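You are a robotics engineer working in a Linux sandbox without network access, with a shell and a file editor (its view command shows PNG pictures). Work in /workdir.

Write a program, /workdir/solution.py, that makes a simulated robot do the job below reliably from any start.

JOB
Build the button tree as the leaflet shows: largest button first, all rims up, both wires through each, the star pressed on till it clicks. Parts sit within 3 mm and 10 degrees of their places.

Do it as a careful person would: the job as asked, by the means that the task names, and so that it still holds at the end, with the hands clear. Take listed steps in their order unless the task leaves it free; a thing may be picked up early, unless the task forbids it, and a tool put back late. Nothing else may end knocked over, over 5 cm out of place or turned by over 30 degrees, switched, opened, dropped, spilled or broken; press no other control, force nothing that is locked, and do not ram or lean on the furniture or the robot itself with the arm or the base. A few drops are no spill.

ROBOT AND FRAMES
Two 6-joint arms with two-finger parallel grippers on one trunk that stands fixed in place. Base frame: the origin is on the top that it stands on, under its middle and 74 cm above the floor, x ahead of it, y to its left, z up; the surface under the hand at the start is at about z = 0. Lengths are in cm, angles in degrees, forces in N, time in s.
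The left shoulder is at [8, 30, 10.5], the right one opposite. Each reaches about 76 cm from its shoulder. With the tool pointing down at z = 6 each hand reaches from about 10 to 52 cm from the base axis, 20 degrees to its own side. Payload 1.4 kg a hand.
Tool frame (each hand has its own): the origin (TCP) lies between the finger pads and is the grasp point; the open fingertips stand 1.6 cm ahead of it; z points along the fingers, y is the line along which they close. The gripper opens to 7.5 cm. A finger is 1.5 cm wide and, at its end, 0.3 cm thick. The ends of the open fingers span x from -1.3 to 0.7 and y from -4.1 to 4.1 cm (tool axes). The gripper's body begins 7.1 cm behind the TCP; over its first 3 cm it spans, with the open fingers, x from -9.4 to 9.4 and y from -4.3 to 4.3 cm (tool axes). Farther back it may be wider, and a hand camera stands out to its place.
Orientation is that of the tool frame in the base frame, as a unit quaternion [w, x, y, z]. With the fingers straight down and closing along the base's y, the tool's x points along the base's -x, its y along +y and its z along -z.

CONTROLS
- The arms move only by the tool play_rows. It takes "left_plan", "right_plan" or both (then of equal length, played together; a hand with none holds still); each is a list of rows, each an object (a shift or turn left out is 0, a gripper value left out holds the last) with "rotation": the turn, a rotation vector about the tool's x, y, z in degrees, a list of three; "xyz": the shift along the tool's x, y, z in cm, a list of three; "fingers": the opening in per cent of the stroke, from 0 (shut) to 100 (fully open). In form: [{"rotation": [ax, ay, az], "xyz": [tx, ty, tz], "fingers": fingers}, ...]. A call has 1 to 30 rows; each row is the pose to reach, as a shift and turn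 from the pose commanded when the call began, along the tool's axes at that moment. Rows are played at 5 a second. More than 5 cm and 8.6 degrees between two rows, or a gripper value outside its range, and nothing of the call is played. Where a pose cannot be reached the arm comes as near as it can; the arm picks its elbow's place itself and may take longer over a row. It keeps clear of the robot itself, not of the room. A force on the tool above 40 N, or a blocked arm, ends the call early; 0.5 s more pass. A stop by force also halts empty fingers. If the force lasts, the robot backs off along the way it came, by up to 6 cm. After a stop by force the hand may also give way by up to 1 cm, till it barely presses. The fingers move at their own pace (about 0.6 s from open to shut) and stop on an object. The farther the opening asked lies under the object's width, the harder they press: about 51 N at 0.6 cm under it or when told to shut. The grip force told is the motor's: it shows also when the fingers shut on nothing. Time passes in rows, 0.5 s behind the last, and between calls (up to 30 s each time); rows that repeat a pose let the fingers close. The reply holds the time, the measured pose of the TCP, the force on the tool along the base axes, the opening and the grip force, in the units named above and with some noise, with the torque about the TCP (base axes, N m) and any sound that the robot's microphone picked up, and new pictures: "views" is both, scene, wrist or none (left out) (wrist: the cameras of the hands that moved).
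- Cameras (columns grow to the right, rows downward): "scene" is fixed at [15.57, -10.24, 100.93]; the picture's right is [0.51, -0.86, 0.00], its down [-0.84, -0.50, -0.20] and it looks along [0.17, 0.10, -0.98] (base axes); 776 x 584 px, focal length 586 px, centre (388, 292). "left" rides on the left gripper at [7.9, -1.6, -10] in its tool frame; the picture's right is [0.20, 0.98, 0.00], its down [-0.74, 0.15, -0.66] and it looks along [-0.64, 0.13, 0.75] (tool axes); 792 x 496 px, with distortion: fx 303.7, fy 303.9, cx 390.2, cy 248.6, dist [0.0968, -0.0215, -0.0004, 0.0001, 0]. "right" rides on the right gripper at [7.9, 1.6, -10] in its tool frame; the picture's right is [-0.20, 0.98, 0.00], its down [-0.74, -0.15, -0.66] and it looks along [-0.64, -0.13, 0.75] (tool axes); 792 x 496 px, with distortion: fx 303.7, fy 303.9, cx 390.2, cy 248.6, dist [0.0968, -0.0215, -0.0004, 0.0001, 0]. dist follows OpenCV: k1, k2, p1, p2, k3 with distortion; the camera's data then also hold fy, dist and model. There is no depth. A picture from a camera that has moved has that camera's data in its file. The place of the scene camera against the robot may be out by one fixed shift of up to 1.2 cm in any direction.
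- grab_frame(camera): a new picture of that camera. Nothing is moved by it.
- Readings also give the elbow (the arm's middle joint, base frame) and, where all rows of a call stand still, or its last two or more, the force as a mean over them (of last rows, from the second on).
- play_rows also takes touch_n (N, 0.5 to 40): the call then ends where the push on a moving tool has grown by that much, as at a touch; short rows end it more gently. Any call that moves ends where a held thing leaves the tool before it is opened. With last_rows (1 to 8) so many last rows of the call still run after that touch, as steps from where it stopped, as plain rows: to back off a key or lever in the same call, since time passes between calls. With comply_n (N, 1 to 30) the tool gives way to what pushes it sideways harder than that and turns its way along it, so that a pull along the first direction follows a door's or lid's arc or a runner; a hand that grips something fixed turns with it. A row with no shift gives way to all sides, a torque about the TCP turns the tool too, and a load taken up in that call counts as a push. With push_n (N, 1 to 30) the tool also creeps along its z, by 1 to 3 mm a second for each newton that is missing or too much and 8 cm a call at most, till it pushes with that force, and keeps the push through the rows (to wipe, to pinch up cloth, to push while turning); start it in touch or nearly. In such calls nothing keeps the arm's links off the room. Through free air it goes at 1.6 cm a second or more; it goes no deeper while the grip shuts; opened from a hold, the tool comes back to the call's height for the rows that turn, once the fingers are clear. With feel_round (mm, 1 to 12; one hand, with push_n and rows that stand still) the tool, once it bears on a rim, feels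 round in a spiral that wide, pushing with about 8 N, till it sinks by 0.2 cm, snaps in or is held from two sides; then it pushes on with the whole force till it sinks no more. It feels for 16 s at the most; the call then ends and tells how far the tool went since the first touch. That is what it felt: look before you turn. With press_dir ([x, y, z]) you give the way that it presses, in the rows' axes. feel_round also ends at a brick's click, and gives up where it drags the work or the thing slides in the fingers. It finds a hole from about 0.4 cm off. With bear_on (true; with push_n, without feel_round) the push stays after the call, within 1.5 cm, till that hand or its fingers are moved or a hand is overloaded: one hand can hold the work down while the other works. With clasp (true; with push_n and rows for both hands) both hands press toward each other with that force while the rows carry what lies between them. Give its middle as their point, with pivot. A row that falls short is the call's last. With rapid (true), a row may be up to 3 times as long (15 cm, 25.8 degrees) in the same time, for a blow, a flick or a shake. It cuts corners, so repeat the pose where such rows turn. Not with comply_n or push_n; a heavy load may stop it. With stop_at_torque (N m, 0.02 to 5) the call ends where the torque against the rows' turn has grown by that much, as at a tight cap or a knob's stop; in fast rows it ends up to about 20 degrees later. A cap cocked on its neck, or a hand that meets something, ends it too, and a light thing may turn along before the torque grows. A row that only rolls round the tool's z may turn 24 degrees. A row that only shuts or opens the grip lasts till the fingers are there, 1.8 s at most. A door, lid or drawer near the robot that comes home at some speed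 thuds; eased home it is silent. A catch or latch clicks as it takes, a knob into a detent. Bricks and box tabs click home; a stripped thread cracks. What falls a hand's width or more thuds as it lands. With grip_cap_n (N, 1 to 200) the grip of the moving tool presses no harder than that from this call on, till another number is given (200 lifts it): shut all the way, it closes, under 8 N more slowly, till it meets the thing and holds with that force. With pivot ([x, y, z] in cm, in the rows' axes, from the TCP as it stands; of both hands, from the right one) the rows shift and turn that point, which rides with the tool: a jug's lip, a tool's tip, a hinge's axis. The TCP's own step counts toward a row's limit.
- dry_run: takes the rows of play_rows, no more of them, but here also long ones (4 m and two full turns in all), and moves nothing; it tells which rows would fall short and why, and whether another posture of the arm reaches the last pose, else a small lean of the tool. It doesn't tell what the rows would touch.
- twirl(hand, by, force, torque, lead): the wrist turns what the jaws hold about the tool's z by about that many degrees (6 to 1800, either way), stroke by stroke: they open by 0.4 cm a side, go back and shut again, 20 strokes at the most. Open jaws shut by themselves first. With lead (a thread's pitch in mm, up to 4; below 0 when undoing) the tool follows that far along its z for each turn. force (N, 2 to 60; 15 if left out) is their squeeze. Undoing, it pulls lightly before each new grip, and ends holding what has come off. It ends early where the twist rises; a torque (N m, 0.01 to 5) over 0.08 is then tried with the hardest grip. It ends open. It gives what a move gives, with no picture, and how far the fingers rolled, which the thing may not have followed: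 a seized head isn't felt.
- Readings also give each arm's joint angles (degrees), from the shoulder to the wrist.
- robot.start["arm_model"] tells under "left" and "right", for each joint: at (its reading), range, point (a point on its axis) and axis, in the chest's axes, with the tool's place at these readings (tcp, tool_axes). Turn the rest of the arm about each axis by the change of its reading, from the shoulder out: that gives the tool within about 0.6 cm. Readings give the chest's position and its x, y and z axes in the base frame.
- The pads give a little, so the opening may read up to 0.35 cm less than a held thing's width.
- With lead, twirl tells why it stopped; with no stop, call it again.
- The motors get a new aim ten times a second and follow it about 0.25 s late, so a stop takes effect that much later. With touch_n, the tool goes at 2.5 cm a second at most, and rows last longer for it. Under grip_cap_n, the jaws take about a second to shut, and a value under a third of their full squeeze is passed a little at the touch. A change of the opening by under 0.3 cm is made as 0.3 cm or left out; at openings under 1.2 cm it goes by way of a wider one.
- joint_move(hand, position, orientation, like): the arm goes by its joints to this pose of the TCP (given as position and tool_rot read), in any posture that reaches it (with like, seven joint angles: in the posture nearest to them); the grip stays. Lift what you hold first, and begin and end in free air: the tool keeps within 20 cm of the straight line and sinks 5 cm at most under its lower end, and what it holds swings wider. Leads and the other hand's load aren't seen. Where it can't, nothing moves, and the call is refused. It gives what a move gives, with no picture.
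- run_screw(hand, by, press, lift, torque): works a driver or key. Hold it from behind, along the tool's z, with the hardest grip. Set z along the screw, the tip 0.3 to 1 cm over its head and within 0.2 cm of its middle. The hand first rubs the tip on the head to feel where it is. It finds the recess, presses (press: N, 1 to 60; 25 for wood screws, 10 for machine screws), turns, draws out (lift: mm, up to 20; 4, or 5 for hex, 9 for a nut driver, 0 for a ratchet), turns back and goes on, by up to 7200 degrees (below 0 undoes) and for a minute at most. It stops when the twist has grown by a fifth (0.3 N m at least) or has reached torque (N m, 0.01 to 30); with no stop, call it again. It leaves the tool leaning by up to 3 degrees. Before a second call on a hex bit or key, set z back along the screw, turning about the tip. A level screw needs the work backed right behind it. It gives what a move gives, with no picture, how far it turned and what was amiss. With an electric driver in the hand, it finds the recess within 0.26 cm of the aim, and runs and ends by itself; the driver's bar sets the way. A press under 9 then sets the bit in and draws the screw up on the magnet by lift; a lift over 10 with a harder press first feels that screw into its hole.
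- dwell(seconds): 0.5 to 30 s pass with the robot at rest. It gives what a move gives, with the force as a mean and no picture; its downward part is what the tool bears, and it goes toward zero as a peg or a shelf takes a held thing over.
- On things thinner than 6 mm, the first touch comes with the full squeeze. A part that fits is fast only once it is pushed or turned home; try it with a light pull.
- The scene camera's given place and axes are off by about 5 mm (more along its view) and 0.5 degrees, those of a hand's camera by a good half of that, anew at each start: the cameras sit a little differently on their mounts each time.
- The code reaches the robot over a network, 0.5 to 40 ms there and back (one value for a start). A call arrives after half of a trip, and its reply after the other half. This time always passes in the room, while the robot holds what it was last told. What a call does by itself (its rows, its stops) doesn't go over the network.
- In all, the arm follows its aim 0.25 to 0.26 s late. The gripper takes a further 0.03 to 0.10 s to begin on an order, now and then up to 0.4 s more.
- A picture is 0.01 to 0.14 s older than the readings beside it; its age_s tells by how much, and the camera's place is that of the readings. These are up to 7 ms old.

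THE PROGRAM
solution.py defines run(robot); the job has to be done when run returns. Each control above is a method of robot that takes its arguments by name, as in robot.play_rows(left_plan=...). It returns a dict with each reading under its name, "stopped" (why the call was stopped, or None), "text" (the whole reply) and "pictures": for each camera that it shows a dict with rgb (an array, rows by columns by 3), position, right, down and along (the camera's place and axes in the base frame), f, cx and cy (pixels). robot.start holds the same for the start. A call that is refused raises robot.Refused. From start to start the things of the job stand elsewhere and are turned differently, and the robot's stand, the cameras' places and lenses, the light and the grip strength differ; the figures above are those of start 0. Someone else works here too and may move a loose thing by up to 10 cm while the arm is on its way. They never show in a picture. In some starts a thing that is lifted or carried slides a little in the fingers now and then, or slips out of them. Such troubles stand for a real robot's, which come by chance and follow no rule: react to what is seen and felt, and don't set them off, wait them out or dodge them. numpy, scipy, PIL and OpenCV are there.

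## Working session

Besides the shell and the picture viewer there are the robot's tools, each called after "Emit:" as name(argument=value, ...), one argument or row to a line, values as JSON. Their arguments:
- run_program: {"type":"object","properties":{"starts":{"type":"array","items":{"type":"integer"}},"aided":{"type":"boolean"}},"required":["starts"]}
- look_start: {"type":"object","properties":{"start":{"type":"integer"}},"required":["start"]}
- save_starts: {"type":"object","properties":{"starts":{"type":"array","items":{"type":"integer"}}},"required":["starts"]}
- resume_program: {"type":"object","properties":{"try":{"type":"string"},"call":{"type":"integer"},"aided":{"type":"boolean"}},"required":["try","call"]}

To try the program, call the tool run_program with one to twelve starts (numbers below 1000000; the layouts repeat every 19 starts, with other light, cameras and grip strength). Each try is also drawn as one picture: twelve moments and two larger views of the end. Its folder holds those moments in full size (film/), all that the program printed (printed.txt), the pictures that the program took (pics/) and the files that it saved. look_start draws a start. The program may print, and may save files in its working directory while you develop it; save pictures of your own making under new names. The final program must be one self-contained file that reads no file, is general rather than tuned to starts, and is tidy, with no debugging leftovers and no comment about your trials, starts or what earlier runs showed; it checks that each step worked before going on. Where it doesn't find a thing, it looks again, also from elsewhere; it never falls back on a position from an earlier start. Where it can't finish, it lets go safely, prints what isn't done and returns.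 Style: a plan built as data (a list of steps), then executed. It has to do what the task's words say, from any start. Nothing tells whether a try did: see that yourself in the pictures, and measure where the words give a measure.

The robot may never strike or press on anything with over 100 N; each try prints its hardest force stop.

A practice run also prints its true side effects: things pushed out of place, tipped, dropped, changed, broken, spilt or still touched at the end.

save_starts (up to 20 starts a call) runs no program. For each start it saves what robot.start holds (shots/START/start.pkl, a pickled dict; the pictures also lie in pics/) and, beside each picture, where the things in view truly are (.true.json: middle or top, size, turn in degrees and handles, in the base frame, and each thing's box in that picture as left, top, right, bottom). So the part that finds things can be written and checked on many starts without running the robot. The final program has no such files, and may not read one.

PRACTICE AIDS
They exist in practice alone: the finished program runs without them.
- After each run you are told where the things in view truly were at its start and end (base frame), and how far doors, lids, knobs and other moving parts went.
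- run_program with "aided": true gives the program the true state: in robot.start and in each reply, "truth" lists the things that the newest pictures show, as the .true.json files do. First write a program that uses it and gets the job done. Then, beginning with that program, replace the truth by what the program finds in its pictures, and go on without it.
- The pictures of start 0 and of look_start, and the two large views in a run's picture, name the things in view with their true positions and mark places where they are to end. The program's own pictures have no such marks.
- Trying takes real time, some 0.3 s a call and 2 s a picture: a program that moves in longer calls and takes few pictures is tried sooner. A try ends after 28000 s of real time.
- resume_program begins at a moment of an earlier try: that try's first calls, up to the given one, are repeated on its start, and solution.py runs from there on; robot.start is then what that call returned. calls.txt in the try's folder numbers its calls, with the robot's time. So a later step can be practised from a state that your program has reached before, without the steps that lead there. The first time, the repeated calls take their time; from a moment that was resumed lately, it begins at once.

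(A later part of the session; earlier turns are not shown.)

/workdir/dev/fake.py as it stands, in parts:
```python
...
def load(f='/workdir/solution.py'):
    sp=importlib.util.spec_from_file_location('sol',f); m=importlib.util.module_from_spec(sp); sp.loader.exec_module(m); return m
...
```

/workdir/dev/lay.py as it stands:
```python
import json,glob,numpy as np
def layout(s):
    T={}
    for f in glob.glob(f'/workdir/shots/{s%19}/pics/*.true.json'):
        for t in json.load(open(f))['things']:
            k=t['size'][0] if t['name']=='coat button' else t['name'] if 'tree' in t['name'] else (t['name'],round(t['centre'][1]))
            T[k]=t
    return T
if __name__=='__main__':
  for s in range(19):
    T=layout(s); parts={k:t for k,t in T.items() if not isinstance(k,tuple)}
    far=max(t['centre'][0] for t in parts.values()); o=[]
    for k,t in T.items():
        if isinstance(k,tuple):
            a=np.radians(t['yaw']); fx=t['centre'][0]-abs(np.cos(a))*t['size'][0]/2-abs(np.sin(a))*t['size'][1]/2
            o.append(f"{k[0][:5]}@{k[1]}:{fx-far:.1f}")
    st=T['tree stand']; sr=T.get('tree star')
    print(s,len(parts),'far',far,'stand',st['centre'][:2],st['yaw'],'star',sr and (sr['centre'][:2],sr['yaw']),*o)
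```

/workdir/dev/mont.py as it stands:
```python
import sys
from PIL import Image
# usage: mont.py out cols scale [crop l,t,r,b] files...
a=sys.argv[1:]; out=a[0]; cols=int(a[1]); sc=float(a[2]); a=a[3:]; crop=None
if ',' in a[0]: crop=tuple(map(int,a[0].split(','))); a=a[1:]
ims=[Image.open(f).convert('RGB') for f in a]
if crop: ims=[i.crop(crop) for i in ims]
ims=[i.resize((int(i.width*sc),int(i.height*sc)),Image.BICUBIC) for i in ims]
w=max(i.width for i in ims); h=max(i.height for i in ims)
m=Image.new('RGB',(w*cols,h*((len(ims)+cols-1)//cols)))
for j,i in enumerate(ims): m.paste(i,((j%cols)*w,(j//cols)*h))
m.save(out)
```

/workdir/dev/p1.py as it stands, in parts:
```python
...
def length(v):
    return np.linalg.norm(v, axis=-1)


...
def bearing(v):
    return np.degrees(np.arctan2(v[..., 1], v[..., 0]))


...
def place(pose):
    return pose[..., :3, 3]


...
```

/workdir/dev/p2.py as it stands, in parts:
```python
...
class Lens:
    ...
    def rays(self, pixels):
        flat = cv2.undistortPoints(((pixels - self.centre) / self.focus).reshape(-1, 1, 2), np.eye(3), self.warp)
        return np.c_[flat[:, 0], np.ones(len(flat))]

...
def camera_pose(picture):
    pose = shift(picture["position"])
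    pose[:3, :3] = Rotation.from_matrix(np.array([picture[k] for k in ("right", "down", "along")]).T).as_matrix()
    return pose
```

Emit:
run_program(
  starts=[0,1,2,3,4,5,6,7,8,9,10,11],
  aided=true,
)

```text
start 0: the program ran to its end; ended at 57 s after 35 calls; force stops 0; side effects: none; picture: runs/011_start0/film.png
truly, at the start (base frame, cm): tree stand middle [20.7, 1.7, 6.4], turned 138.0 degrees; coat button middle [37.4, -15.0, 0.4], turned 80.0 degrees; coat button middle [38.2, 12.8, 0.4], turned -137.0 degrees; coat button middle [49.8, 20.4, 0.4], turned -172.0 degrees; coat button middle [25.8, -11.7, 0.4], turned 49.0 degrees; coat button middle [24.1, 20.3, 0.4], turned -93.0 degrees; coat button middle [35.5, -3.4, 0.4], turned 117.0 degrees; coat button middle [35.0, 21.6, 0.4], turned 11.0 degrees; tree star middle [12.2, -15.6, 0.9], turned 144.0 degrees; stock box middle [66.5, -32.5, 4.1], turned -90.0 degrees; stock box middle [66.5, 39.5, 4.1], turned -90.0 degrees; leaflet middle [66.3, 8.5, 13.3], turned -88.0 degrees; stock box middle [66.5, -52.5, 4.1], turned -90.0 degrees
truly, at the end (base frame, cm): tree stand middle [20.7, 1.7, 6.4], turned 138.0 degrees; coat button middle [37.4, -15.0, 0.4], turned 80.0 degrees; coat button middle [38.2, 12.8, 0.4], turned -137.0 degrees; coat button middle [49.8, 20.4, 0.4], turned -172.0 degrees; coat button middle [25.8, -11.7, 0.4], turned 49.0 degrees; coat button middle [24.1, 20.3, 0.4], turned -93.0 degrees; coat button middle [35.5, -3.4, 0.4], turned 117.0 degrees; coat button middle [35.0, 21.6, 0.4], turned 11.0 degrees; tree star middle [12.2, -15.6, 0.9], turned 144.0 degrees; cottage roof middle [24.0, 74.5, 4.5], turned -90.0 degrees; stock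 box middle [66.5, 39.5, 4.1], turned -90.0 degrees; stock box middle [66.5, -32.5, 4.1], turned -90.0 degrees

start 1: the program ran to its end; ended at 58 s after 35 calls; force stops 0; side effects: none; picture: runs/011_start1/film.png
truly, at the start (base frame, cm): tree stand middle [39.2, 2.0, 6.4], turned -8.0 degrees; coat button middle [37.5, -24.8, 0.4], turned 88.0 degrees; coat button middle [25.6, -7.5, 0.4], turned 70.0 degrees; coat button middle [42.7, 19.8, 0.4], turned 14.0 degrees; coat button middle [12.7, -10.7, 0.4], turned 23.0 degrees; coat button middle [34.3, 25.3, 0.4], turned -178.0 degrees; coat button middle [48.1, -9.0, 0.4], turned -135.0 degrees; coat button middle [50.9, 1.3, 0.4], turned 151.0 degrees; tree star middle [33.2, -14.9, 0.9], turned -175.0 degrees; stock box middle [66.5, -32.5, 4.1], turned -90.0 degrees; stock box middle [66.5, 39.5, 4.1], turned -90.0 degrees; leaflet middle [66.0, 7.3, 13.3], turned -84.0 degrees; stock box middle [66.5, -52.5, 4.1], turned -90.0 degrees
truly, at the end (base frame, cm): tree stand middle [39.2, 2.0, 6.4], turned -8.0 degrees; coat button middle [37.5, -24.8, 0.4], turned 88.0 degrees; coat button middle [25.6, -7.5, 0.4], turned 70.0 degrees; coat button middle [42.7, 19.8, 0.4], turned 14.0 degrees; coat button middle [12.7, -10.7, 0.4], turned 23.0 degrees; coat button middle [34.3, 25.3, 0.4], turned -178.0 degrees; coat button middle [48.1, -9.0, 0.4], turned -135.0 degrees; coat button middle [50.9, 1.3, 0.4], turned 151.0 degrees; tree star middle [33.2, -14.9, 0.9], turned -175.0 degrees; cottage roof middle [24.0, 74.5, 4.5], turned -90.0 degrees; stock box middle [66.5, -32.5, 4.1], turned -90.0 degrees; stock box middle [66.5, 39.5, 4.1], turned -90.0 degrees

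start 2: the program ran to its end; ended at 59 s after 35 calls; force stops 0; side effects: none; picture: runs/011_start2/film.png
truly, at the start (base frame, cm): tree stand middle [39.3, 5.4, 6.4], turned -69.0 degrees; coat button middle [38.2, -18.9, 0.4], turned 150.0 degrees; coat button middle [33.0, -7.3, 0.4], turned 97.0 degrees; coat button middle [42.3, 28.2, 0.4], turned 29.0 degrees; coat button middle [23.2, -2.7, 0.4], turned 107.0 degrees; coat button middle [23.2, 24.7, 0.4], turned -167.0 degrees; coat button middle [45.7, -11.8, 0.4], turned 18.0 degrees; coat button middle [14.4, 11.0, 0.4], turned 90.0 degrees; tree star middle [12.8, -21.5, 0.9], turned -13.0 degrees; stock box middle [66.5, 34.5, 4.1], turned -90.0 degrees; stock box middle [66.5, -37.5, 4.1], turned -90.0 degrees; leaflet middle [62.4, -4.5, 13.3], turned -93.0 degrees; stock box middle [66.5, -57.5, 4.1], turned -90.0 degrees; gable panel middle [45.4, 70.4, 4.4], turned -90.0 degrees
truly, at the end (base frame, cm): tree stand middle [39.3, 5.4, 6.4], turned -69.0 degrees; coat button middle [38.2, -18.9, 0.4], turned 150.0 degrees; coat button middle [33.0, -7.3, 0.4], turned 97.0 degrees; coat button middle [23.2, -2.7, 0.4], turned 107.0 degrees; coat button middle [23.2, 24.7, 0.4], turned -167.0 degrees; coat button middle [45.7, -11.8, 0.4], turned 18.0 degrees; coat button middle [14.4, 11.0, 0.4], turned 90.0 degrees; tree star middle [12.8, -21.5, 0.9], turned -13.0 degrees; stock box middle [66.5, -37.5, 4.1], turned -90.0 degrees; stock box middle [66.5, 34.5, 4.1], turned -90.0 degrees

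start 3: the program ran to its end; ended at 59 s after 35 calls; force stops 0; side effects: none; picture: runs/011_start3/film.png
truly, at the start (base frame, cm): tree stand middle [14.1, 7.0, 6.4], turned -164.0 degrees; coat button middle [44.8, -20.9, 0.4], turned 151.0 degrees; coat button middle [31.6, 17.2, 0.4], turned 177.0 degrees; coat button middle [46.0, 23.8, 0.4], turned -67.0 degrees; coat button middle [31.9, -13.4, 0.4], turned 66.0 degrees; coat button middle [19.8, 16.8, 0.4], turned -5.0 degrees; coat button middle [32.8, -5.7, 0.4], turned 77.0 degrees; coat button middle [42.4, 9.9, 0.4], turned 12.0 degrees; tree star middle [22.0, -23.5, 0.9], turned 34.0 degrees; stock box middle [66.5, -32.5, 4.1], turned -90.0 degrees; stock box middle [66.5, 39.5, 4.1], turned -90.0 degrees; stock box middle [66.5, -52.5, 4.1], turned -90.0 degrees; leaflet middle [61.9, 0.7, 13.3], turned -93.0 degrees
truly, at the end (base frame, cm): tree stand middle [14.1, 7.0, 6.4], turned -164.0 degrees; coat button middle [44.8, -20.9, 0.4], turned 151.0 degrees; coat button middle [31.6, 17.2, 0.4], turned 177.0 degrees; coat button middle [46.0, 23.8, 0.4], turned -67.0 degrees; coat button middle [31.9, -13.4, 0.4], turned 66.0 degrees; coat button middle [19.8, 16.8, 0.4], turned -5.0 degrees; coat button middle [32.8, -5.7, 0.4], turned 77.0 degrees; coat button middle [42.4, 9.9, 0.4], turned 12.0 degrees; tree star middle [22.0, -23.5, 0.9], turned 34.0 degrees; stock box middle [66.5, -32.5, 4.1], turned -90.0 degrees; cottage roof middle [24.0, 74.5, 4.5], turned -90.0 degrees; stock box middle [66.5, 39.5, 4.1], turned -90.0 degrees

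start 4: the program ran to its end; ended at 55 s after 35 calls; force stops 0; side effects: none; picture: runs/011_start4/film.png
truly, at the start (base frame, cm): tree stand middle [39.6, 7.8, 6.4], turned -139.0 degrees; coat button middle [35.9, -20.3, 0.4], turned 74.0 degrees; coat button middle [15.7, 6.7, 0.4], turned 10.0 degrees; coat button middle [32.0, 23.9, 0.4], turned 73.0 degrees; coat button middle [32.9, -3.7, 0.4], turned -19.0 degrees; coat button middle [19.1, -0.4, 0.4], turned 57.0 degrees; coat button middle [24.3, 3.3, 0.4], turned -6.0 degrees; tree star middle [23.7, -11.7, 0.9], turned -166.0 degrees; stock box middle [61.5, 34.5, 4.1], turned -90.0 degrees; stock box middle [61.5, -37.5, 4.1], turned -90.0 degrees; leaflet middle [59.6, -1.1, 13.3], turned -88.0 degrees; stock box middle [61.5, -57.5, 4.1], turned -90.0 degrees; gable panel middle [40.4, 70.4, 4.4], turned -90.0 degrees
truly, at the end (base frame, cm): tree stand middle [39.6, 7.8, 6.4], turned -139.0 degrees; coat button middle [35.9, -20.3, 0.4], turned 74.0 degrees; coat button middle [15.7, 6.7, 0.4], turned 10.0 degrees; coat button middle [32.0, 23.9, 0.4], turned 73.0 degrees; coat button middle [32.9, -3.7, 0.4], turned -19.0 degrees; coat button middle [23.6, 20.7, 0.4], turned 11.0 degrees; coat button middle [19.1, -0.4, 0.4], turned 57.0 degrees; coat button middle [24.3, 3.3, 0.4], turned -6.0 degrees; tree star middle [23.7, -11.7, 0.9], turned -166.0 degrees; stock box middle [61.5, 34.5, 4.1], turned -90.0 degrees; stock box middle [61.5, -37.5, 4.1], turned -90.0 degrees; cottage roof middle [19.0, 69.5, 4.5], turned -90.0 degrees; gable panel middle [40.4, 70.4, 4.4], turned -90.0 degrees; stitched fir middle [31.9, 73.5, 4.0], turned -90.0 degrees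; stock box middle [61.5, -57.5, 4.1], turned -90.0 degrees

start 5: the program ran to its end; ended at 57 s after 35 calls; force stops 0; side effects: none; picture: runs/011_start5/film.png
truly, at the start (base frame, cm): tree stand middle [36.8, 12.1, 6.4], turned 87.0 degrees; coat button middle [36.9, -6.9, 0.4], turned 132.0 degrees; coat button middle [26.4, 19.4, 0.4], turned -155.0 degrees; coat button middle [38.7, 42.3, 0.4], turned 67.0 degrees; coat button middle [16.2, -1.4, 0.4], turned 163.0 degrees; coat button middle [15.9, 26.5, 0.4], turned 12.0 degrees; coat button middle [47.8, 5.1, 0.4], turned -153.0 degrees; coat button middle [41.1, 28.3, 0.4], turned -115.0 degrees; tree star middle [24.7, -19.2, 0.9], turned 127.0 degrees; stock box middle [66.5, -22.5, 4.1], turned -90.0 degrees; stock box middle [66.5, -42.5, 4.1], turned -90.0 degrees; leaflet middle [67.6, 15.2, 13.3], turned -91.0 degrees; stock box middle [66.5, 49.5, 4.1], turned -90.0 degrees
truly, at the end (base frame, cm): tree stand middle [36.8, 12.1, 6.4], turned 87.0 degrees; coat button middle [36.9, -6.9, 0.4], turned 132.0 degrees; coat button middle [26.4, 19.4, 0.4], turned -155.0 degrees; coat button middle [38.7, 42.3, 0.4], turned 67.0 degrees; coat button middle [15.9, 26.5, 0.4], turned 12.0 degrees; coat button middle [47.8, 5.1, 0.4], turned -153.0 degrees; coat button middle [41.1, 28.3, 0.4], turned -115.0 degrees; tree star middle [24.7, -19.2, 0.9], turned 127.0 degrees; stock box middle [66.5, -42.5, 4.1], turned -90.0 degrees; stock box middle [66.5, -22.5, 4.1], turned -90.0 degrees; stock box middle [66.5, 49.5, 4.1], turned -90.0 degrees

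start 6: the program ran to its end; ended at 59 s after 35 calls; force stops 0; side effects: none; picture: runs/011_start6/film.png
truly, at the start (base frame, cm): tree stand middle [31.1, 4.5, 6.4], turned -50.0 degrees; coat button middle [35.9, -12.5, 0.4], turned -19.0 degrees; coat button middle [14.7, 19.6, 0.4], turned 105.0 degrees; coat button middle [43.0, 30.1, 0.4], turned 161.0 degrees; coat button middle [26.8, -9.4, 0.4], turned -170.0 degrees; coat button middle [36.0, 28.7, 0.4], turned 4.0 degrees; coat button middle [45.9, -1.3, 0.4], turned -20.0 degrees; coat button middle [34.5, 16.0, 0.4], turned -73.0 degrees; tree star middle [15.7, -2.4, 0.9], turned -159.0 degrees; stock box middle [66.5, -27.5, 4.1], turned -90.0 degrees; stock box middle [66.5, 44.5, 4.1], turned -90.0 degrees; leaflet middle [61.5, 5.9, 13.3], turned -92.0 degrees; stock box middle [66.5, -47.5, 4.1], turned -90.0 degrees
truly, at the end (base frame, cm): tree stand middle [31.1, 4.5, 6.4], turned -50.0 degrees; coat button middle [35.9, -12.5, 0.4], turned -19.0 degrees; coat button middle [14.7, 19.6, 0.4], turned 105.0 degrees; coat button middle [43.0, 30.1, 0.4], turned 161.0 degrees; coat button middle [26.8, -9.4, 0.4], turned -170.0 degrees; coat button middle [36.0, 28.7, 0.4], turned 4.0 degrees; coat button middle [34.5, 16.0, 0.4], turned -73.0 degrees; tree star middle [15.7, -2.4, 0.9], turned -159.0 degrees; stock box middle [66.5, -27.5, 4.1], turned -90.0 degrees; stock box middle [66.5, 44.5, 4.1], turned -90.0 degrees; stock box middle [66.5, -47.5, 4.1], turned -90.0 degrees

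start 7: the program ran to its end; ended at 56 s after 35 calls; force stops 0; side effects: none; picture: runs/011_start7/film.png
truly, at the start (base frame, cm): tree stand middle [26.4, 5.7, 6.4], turned 137.0 degrees; coat button middle [39.5, -18.5, 0.4], turned -128.0 degrees; coat button middle [25.4, 23.9, 0.4], turned 180.0 degrees; coat button middle [31.1, 39.0, 0.4], turned 155.0 degrees; coat button middle [20.6, -6.2, 0.4], turned 1.0 degrees; coat button middle [13.9, 34.9, 0.4], turned 109.0 degrees; coat button middle [42.2, 1.6, 0.4], turned 76.0 degrees; coat button middle [43.1, 12.2, 0.4], turned -150.0 degrees; tree star middle [28.1, -22.6, 0.9], turned -46.0 degrees; stock box middle [61.5, -27.5, 4.1], turned -90.0 degrees; stock box middle [61.5, 44.5, 4.1], turned -90.0 degrees; leaflet middle [57.4, 7.3, 13.3], turned -89.0 degrees; stock box middle [61.5, -47.5, 4.1], turned -90.0 degrees
truly, at the end (base frame, cm): tree stand middle [26.4, 5.7, 6.4], turned 137.0 degrees; coat button middle [39.5, -18.5, 0.4], turned -128.0 degrees; coat button middle [25.4, 23.9, 0.4], turned 180.0 degrees; coat button middle [31.1, 39.0, 0.4], turned 155.0 degrees; coat button middle [20.6, -6.2, 0.4], turned 1.0 degrees; coat button middle [13.9, 34.9, 0.4], turned 109.0 degrees; coat button middle [42.2, 1.6, 0.4], turned 76.0 degrees; coat button middle [43.1, 12.2, 0.4], turned -150.0 degrees; tree star middle [28.1, -22.6, 0.9], turned -46.0 degrees; stock box middle [61.5, -27.5, 4.1], turned -90.0 degrees; stock box middle [61.5, 44.5, 4.1], turned -90.0 degrees; stock box middle [61.5, -47.5, 4.1], turned -90.0 degrees; leaflet middle [57.4, 7.3, 13.3], turned -89.0 degrees

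start 8: the program ran to its end; ended at 57 s after 35 calls; force stops 0; side effects: none; picture: runs/011_start8/film.png
truly, at the start (base frame, cm): tree stand middle [42.8, -16.9, 6.4], turned 50.0 degrees; coat button middle [33.6, -33.6, 0.4], turned -152.0 degrees; coat button middle [34.9, 8.5, 0.4], turned 36.0 degrees; coat button middle [35.6, 24.5, 0.4], turned 103.0 degrees; coat button middle [22.0, -22.0, 0.4], turned 122.0 degrees; coat button middle [8.9, 4.4, 0.4], turned -28.0 degrees; coat button middle [30.0, -7.7, 0.4], turned -63.0 degrees; coat button middle [45.0, -5.5, 0.4], turned 10.0 degrees; tree star middle [12.9, -22.5, 0.9], turned -86.0 degrees; stock box middle [66.5, 29.5, 4.1], turned -90.0 degrees; stock box middle [66.5, -42.5, 4.1], turned -90.0 degrees; leaflet middle [64.2, -6.5, 13.3], turned -83.0 degrees; gable panel middle [45.4, 65.4, 4.4], turned -90.0 degrees; stock box middle [66.5, -62.5, 4.1], turned -90.0 degrees
truly, at the end (base frame, cm): tree stand middle [42.8, -16.9, 6.4], turned 50.0 degrees; coat button middle [33.6, -33.6, 0.4], turned -152.0 degrees; coat button middle [34.9, 8.5, 0.4], turned 36.0 degrees; coat button middle [35.6, 24.5, 0.4], turned 103.0 degrees; coat button middle [22.0, -22.0, 0.4], turned 122.0 degrees; coat button middle [30.0, -7.7, 0.4], turned -63.0 degrees; coat button middle [45.0, -5.5, 0.4], turned 10.0 degrees; tree star middle [12.9, -22.5, 0.9], turned -86.0 degrees; cottage roof middle [24.0, 64.5, 4.5], turned -90.0 degrees; stitched fir middle [36.9, 68.5, 4.0], turned -90.0 degrees; stock box middle [66.5, -42.5, 4.1], turned -90.0 degrees; stock box middle [66.5, 29.5, 4.1], turned -90.0 degrees

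start 9: the program ran to its end; ended at 54 s after 35 calls; force stops 0; side effects: none; picture: runs/011_start9/film.png
truly, at the start (base frame, cm): tree stand middle [37.2, 8.2, 6.4], turned -121.0 degrees; coat button middle [35.5, -18.6, 0.4], turned 132.0 degrees; coat button middle [25.9, 2.8, 0.4], turned -176.0 degrees; coat button middle [42.3, 25.2, 0.4], turned 158.0 degrees; coat button middle [20.3, -13.8, 0.4], turned -101.0 degrees; coat button middle [21.5, 20.9, 0.4], turned 143.0 degrees; coat button middle [35.2, -5.4, 0.4], turned -31.0 degrees; coat button middle [48.5, 9.3, 0.4], turned -79.0 degrees; tree star middle [10.7, -16.3, 0.9], turned -84.0 degrees; stock box middle [66.5, -32.5, 4.1], turned -90.0 degrees; stock box middle [66.5, 39.5, 4.1], turned -90.0 degrees; leaflet middle [65.7, 4.3, 13.3], turned -96.0 degrees; stock box middle [66.5, -52.5, 4.1], turned -90.0 degrees
truly, at the end (base frame, cm): tree stand middle [45.4, 2.4, 6.4], turned -120.0 degrees; coat button middle [35.5, -18.6, 0.4], turned 132.0 degrees; coat button middle [25.9, 2.8, 0.4], turned -176.0 degrees; coat button middle [42.3, 25.2, 0.4], turned 158.0 degrees; coat button middle [20.3, -13.8, 0.4], turned -101.0 degrees; coat button middle [21.5, 20.9, 0.4], turned 143.0 degrees; coat button middle [35.2, -5.4, 0.4], turned -31.0 degrees; coat button middle [48.5, 9.3, 0.4], turned -79.0 degrees; tree star middle [10.7, -16.3, 0.9], turned -84.0 degrees; stock box middle [66.5, -32.5, 4.1], turned -90.0 degrees; stock box middle [66.5, 39.5, 4.1], turned -90.0 degrees

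start 10: the program ran to its end; ended at 55 s after 35 calls; force stops 0; side effects: none; picture: runs/011_start10/film.png
truly, at the start (base frame, cm): tree stand middle [23.6, 7.7, 6.4], turned 3.0 degrees; coat button middle [40.8, -5.4, 0.4], turned -148.0 degrees; coat button middle [29.9, 21.2, 0.4], turned 171.0 degrees; coat button middle [39.8, 37.3, 0.4], turned 12.0 degrees; coat button middle [23.6, -5.5, 0.4], turned 11.0 degrees; coat button middle [21.6, 24.6, 0.4], turned -106.0 degrees; coat button middle [40.9, 9.1, 0.4], turned -74.0 degrees; coat button middle [33.0, 7.8, 0.4], turned -41.0 degrees; tree star middle [16.8, -13.4, 0.9], turned -148.0 degrees; stock box middle [66.5, -27.5, 4.1], turned -90.0 degrees; stock box middle [66.5, 44.5, 4.1], turned -90.0 degrees; leaflet middle [60.8, 5.0, 13.3], turned -79.0 degrees; stock box middle [66.5, -47.5, 4.1], turned -90.0 degrees
truly, at the end (base frame, cm): tree stand middle [23.6, 7.7, 6.4], turned 3.0 degrees; coat button middle [40.8, -5.4, 0.4], turned -148.0 degrees; coat button middle [29.9, 21.2, 0.4], turned 171.0 degrees; coat button middle [39.8, 37.3, 0.4], turned 12.0 degrees; coat button middle [23.6, -5.5, 0.4], turned 11.0 degrees; coat button middle [21.6, 24.6, 0.4], turned -106.0 degrees; coat button middle [40.9, 9.1, 0.4], turned -74.0 degrees; coat button middle [33.0, 7.8, 0.4], turned -41.0 degrees; tree star middle [16.8, -13.4, 0.9], turned -148.0 degrees; stock box middle [66.5, -27.5, 4.1], turned -90.0 degrees; stock box middle [66.5, 44.5, 4.1], turned -90.0 degrees; stock box middle [66.5, -47.5, 4.1], turned -90.0 degrees

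start 11: the program ran to its end; ended at 57 s after 35 calls; force stops 0; side effects: none; picture: runs/011_start11/film.png
truly, at the start (base frame, cm): tree stand middle [32.6, 10.9, 6.4], turned 144.0 degrees; coat button middle [25.7, -24.1, 0.4], turned 51.0 degrees; coat button middle [20.3, -12.8, 0.4], turned 160.0 degrees; coat button middle [17.0, 36.5, 0.4], turned -67.0 degrees; coat button middle [9.3, -3.4, 0.4], turned -59.0 degrees; coat button middle [16.1, 17.3, 0.4], turned -28.0 degrees; coat button middle [22.8, -2.6, 0.4], turned -76.0 degrees; coat button middle [35.1, -5.6, 0.4], turned -17.0 degrees; tree star middle [3.0, -16.1, 0.9], turned -178.0 degrees; stock box middle [56.5, -32.5, 4.1], turned -90.0 degrees; stock box middle [56.5, 39.5, 4.1], turned -90.0 degrees; leaflet middle [51.8, 2.8, 13.3], turned -91.0 degrees; stock box middle [56.5, -52.5, 4.1], turned -90.0 degrees
truly, at the end (base frame, cm): tree stand middle [32.6, 10.9, 6.4], turned 144.0 degrees; coat button middle [25.7, -24.1, 0.4], turned 51.0 degrees; coat button middle [20.3, -12.8, 0.4], turned 160.0 degrees; coat button middle [17.0, 36.5, 0.4], turned -67.0 degrees; coat button middle [9.3, -3.4, 0.4], turned -59.0 degrees; coat button middle [35.1, -5.6, 0.4], turned -17.0 degrees; tree star middle [3.0, -16.1, 0.9], turned -178.0 degrees; stock box middle [56.5, -32.5, 4.1], turned -90.0 degrees; stock box middle [56.5, 39.5, 4.1], turned -90.0 degrees; stock box middle [56.5, -52.5, 4.1], turned -90.0 degrees; leaflet middle [51.8, 2.8, 13.3], turned -91.0 degrees; cottage roof middle [14.0, 74.5, 4.5], turned -90.0 degrees
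```

```bash
cd /workdir
cat runs/011_start9/say.txt | cut -c1-110 | head -9; F=""; for s in 1 2 3 4 5 6 7 8 9 10 11 0; do F="$F $(ls runs/011_start$s/pics/*.png | sed -n "$((5+s))p")"; done; python dev/mont.py /tmp/m.png 3 0.66 $F
```

```text
left 789 0.17439866065979004
[-12.39 -22.45  20.97  71.8    2.1   -2.43] [ 0.15 -0.28  0.01 -0.53 -0.58  0.49] 7.4 1
[-21.56  12.97 -14.87  81.06 -18.15  42.03] [ 0.08 -0.07  0.2  -0.65  0.62 -1.18] 10.4 1
[-45.72 -23.52  40.1   58.02 -10.37  58.  ] [ 0.12  0.17 -0.08  0.52 -0.47 -0.6 ] 13.2 1
[  7.55  -5.13  16.32  79.38 -36.46 102.84] [ 0.22  0.08  0.09 -0.53  0.89 -0.74] 15.8 1
[-53.78  35.4  -21.58  67.88  11.07 -27.99] [-0.   -0.59  0.62 -0.82 -0.45  0.89] 21.0 1
[ -70.23    9.37    2.8    78.1    40.39 -101.92] [ 0.02  0.19  0.06 -0.63 -0.63  1.15] 24.1 1
[-50.12 -20.48  41.74  30.85  25.25 -49.13] [-0.13  0.17 -0.    0.76  0.67 -0.99] 26.8 1
right 601 0.14826178550720215
```

View /tmp/m.png

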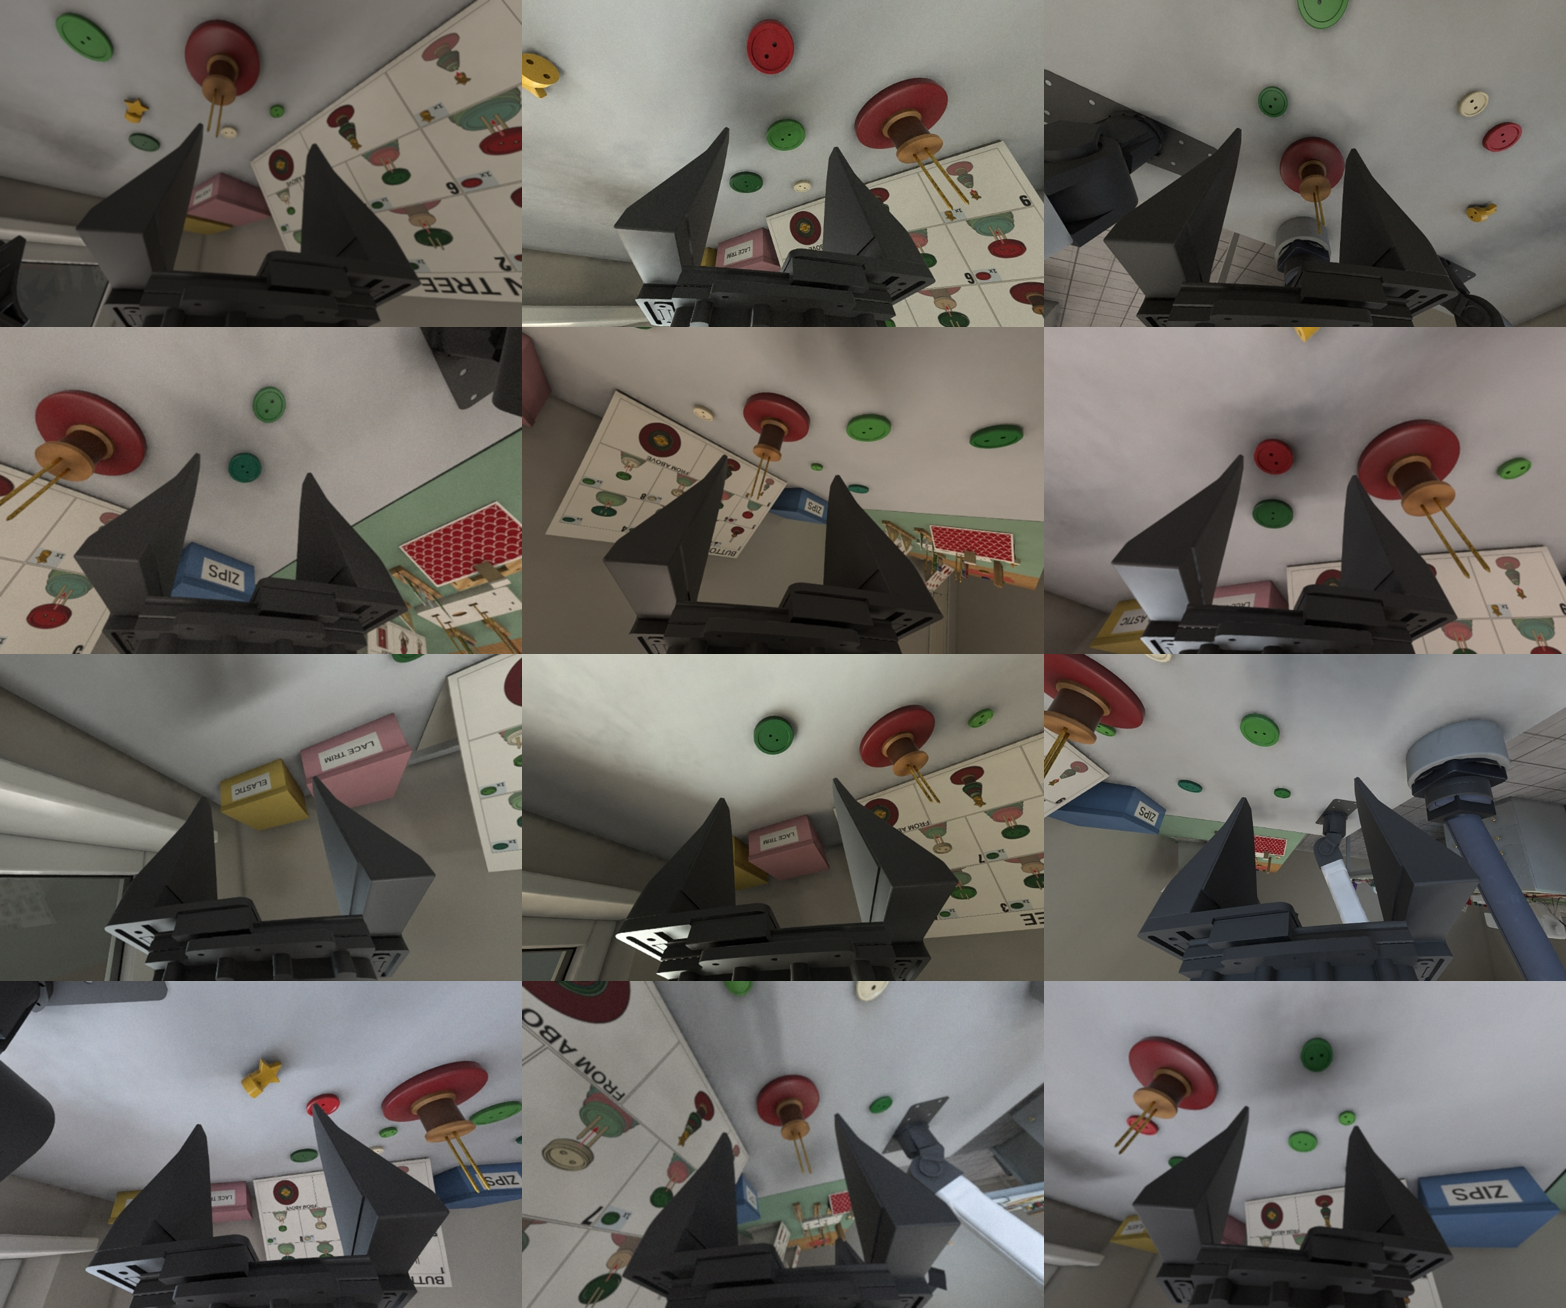

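```bash
cd /workdir/dev; cat > /tmp/t.py <<'EOF'
import sys,pickle; sys.path.insert(0,'/workdir/dev')
from fake import *
m=load(); globals().update({k:v for k,v in vars(m).items() if not k.startswith('__')})
B=np.array([[1,-1,0],[1,1,-2]]).T/np.sqrt([2,6])
S={}
for s in range(12):
    st,out,T=pickle.load(open(f'/workdir/runs/011_start{s}/cal.pkl','rb'))
    for side,o,rep in out[:-1]:
        p=o['pictures'][side]; img=cv2.GaussianBlur(p['rgb'].astype(np.float32),(0,0),.8); lum=img.mean(2)
        w=np.median(img[lum>np.median(lum)]/lum[lum>np.median(lum)][:,None],0); c=np.log(img/w+10)@B
        sat=length(c); hue=bearing(c); C=camera_pose(p); L=Lens(p)
        n,lab,stt,cen=cv2.connectedComponentsWithStats((sat>.11).astype(np.uint8))
        for i in range(1,n):
            if stt[i,4]<80: continue
            d=C[:3,:3]@L.rays(cen[i])[0]
            if d[2]>-.4: continue
            P=place(C)+d*(.4-C[2,3])/d[2]
            for k,t in T.items():
                if (isinstance(k,float) or k=='tree star') and length(P-t['centre'])<2.5:
                    M=cv2.erode((lab==i).astype(np.uint8),np.ones((3,3)))>0
                    if M.sum()>20: v=np.median(c[M],0); S.setdefault(k,[]).append((bearing(v)%360,length(v),np.median(lum[M])))
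for k,v in S.items(): print(k,len(v),*np.percentile(v,[3,15,50,85,97],axis=0).T)
EOF
python /tmp/t.py; cd ..; python dev/mont.py /tmp/m.png 2 4 520,90,720,330 $(ls runs/011_start2/pics/*.png | sed -n 7p)  $(ls runs/011_start6/pics/*.png | sed -n 11p)
```

```text
3.8 38 [152.22 153.27 155.78 158.15 164.4 ] [0.29 0.36 0.47 0.49 0.5 ] [37.07 46.99 55.34 65.8  79.81]
2.6 59 [127.51 130.39 131.61 133.83 135.62] [0.33 0.39 0.43 0.46 0.47] [58.69 64.27 74.76 89.57 95.97]
5.3 68 [137.49 138.25 140.22 143.67 160.79] [0.23 0.33 0.45 0.48 0.49] [ 58.19  66.02  74.53  89.72 112.78]
4.8 47 [154.85 194.64 197.34 199.44 201.22] [0.41 0.46 0.56 0.61 0.63] [44.82 51.35 58.24 63.17 80.89]
4.3 57 [18.01 25.19 27.03 28.52 31.64] [0.24 0.42 0.77 0.91 0.95] [ 44.89  61.57  82.98 117.79 164.96]
5.8 48 [137.31 149.86 153.77 160.3  181.23] [0.16 0.17 0.38 0.42 0.45] [30.38 35.59 48.78 61.3  79.53]
3.2 64 [73.63 74.21 74.94 76.06 77.31] [0.13 0.13 0.14 0.15 0.16] [ 80.56 129.48 149.99 179.63 188.18]
tree star 29 [75.22 76.28 78.22 79.97 81.48] [0.49 0.58 0.77 0.84 0.88] [ 60.71  76.86 104.75 133.18 155.79]
```

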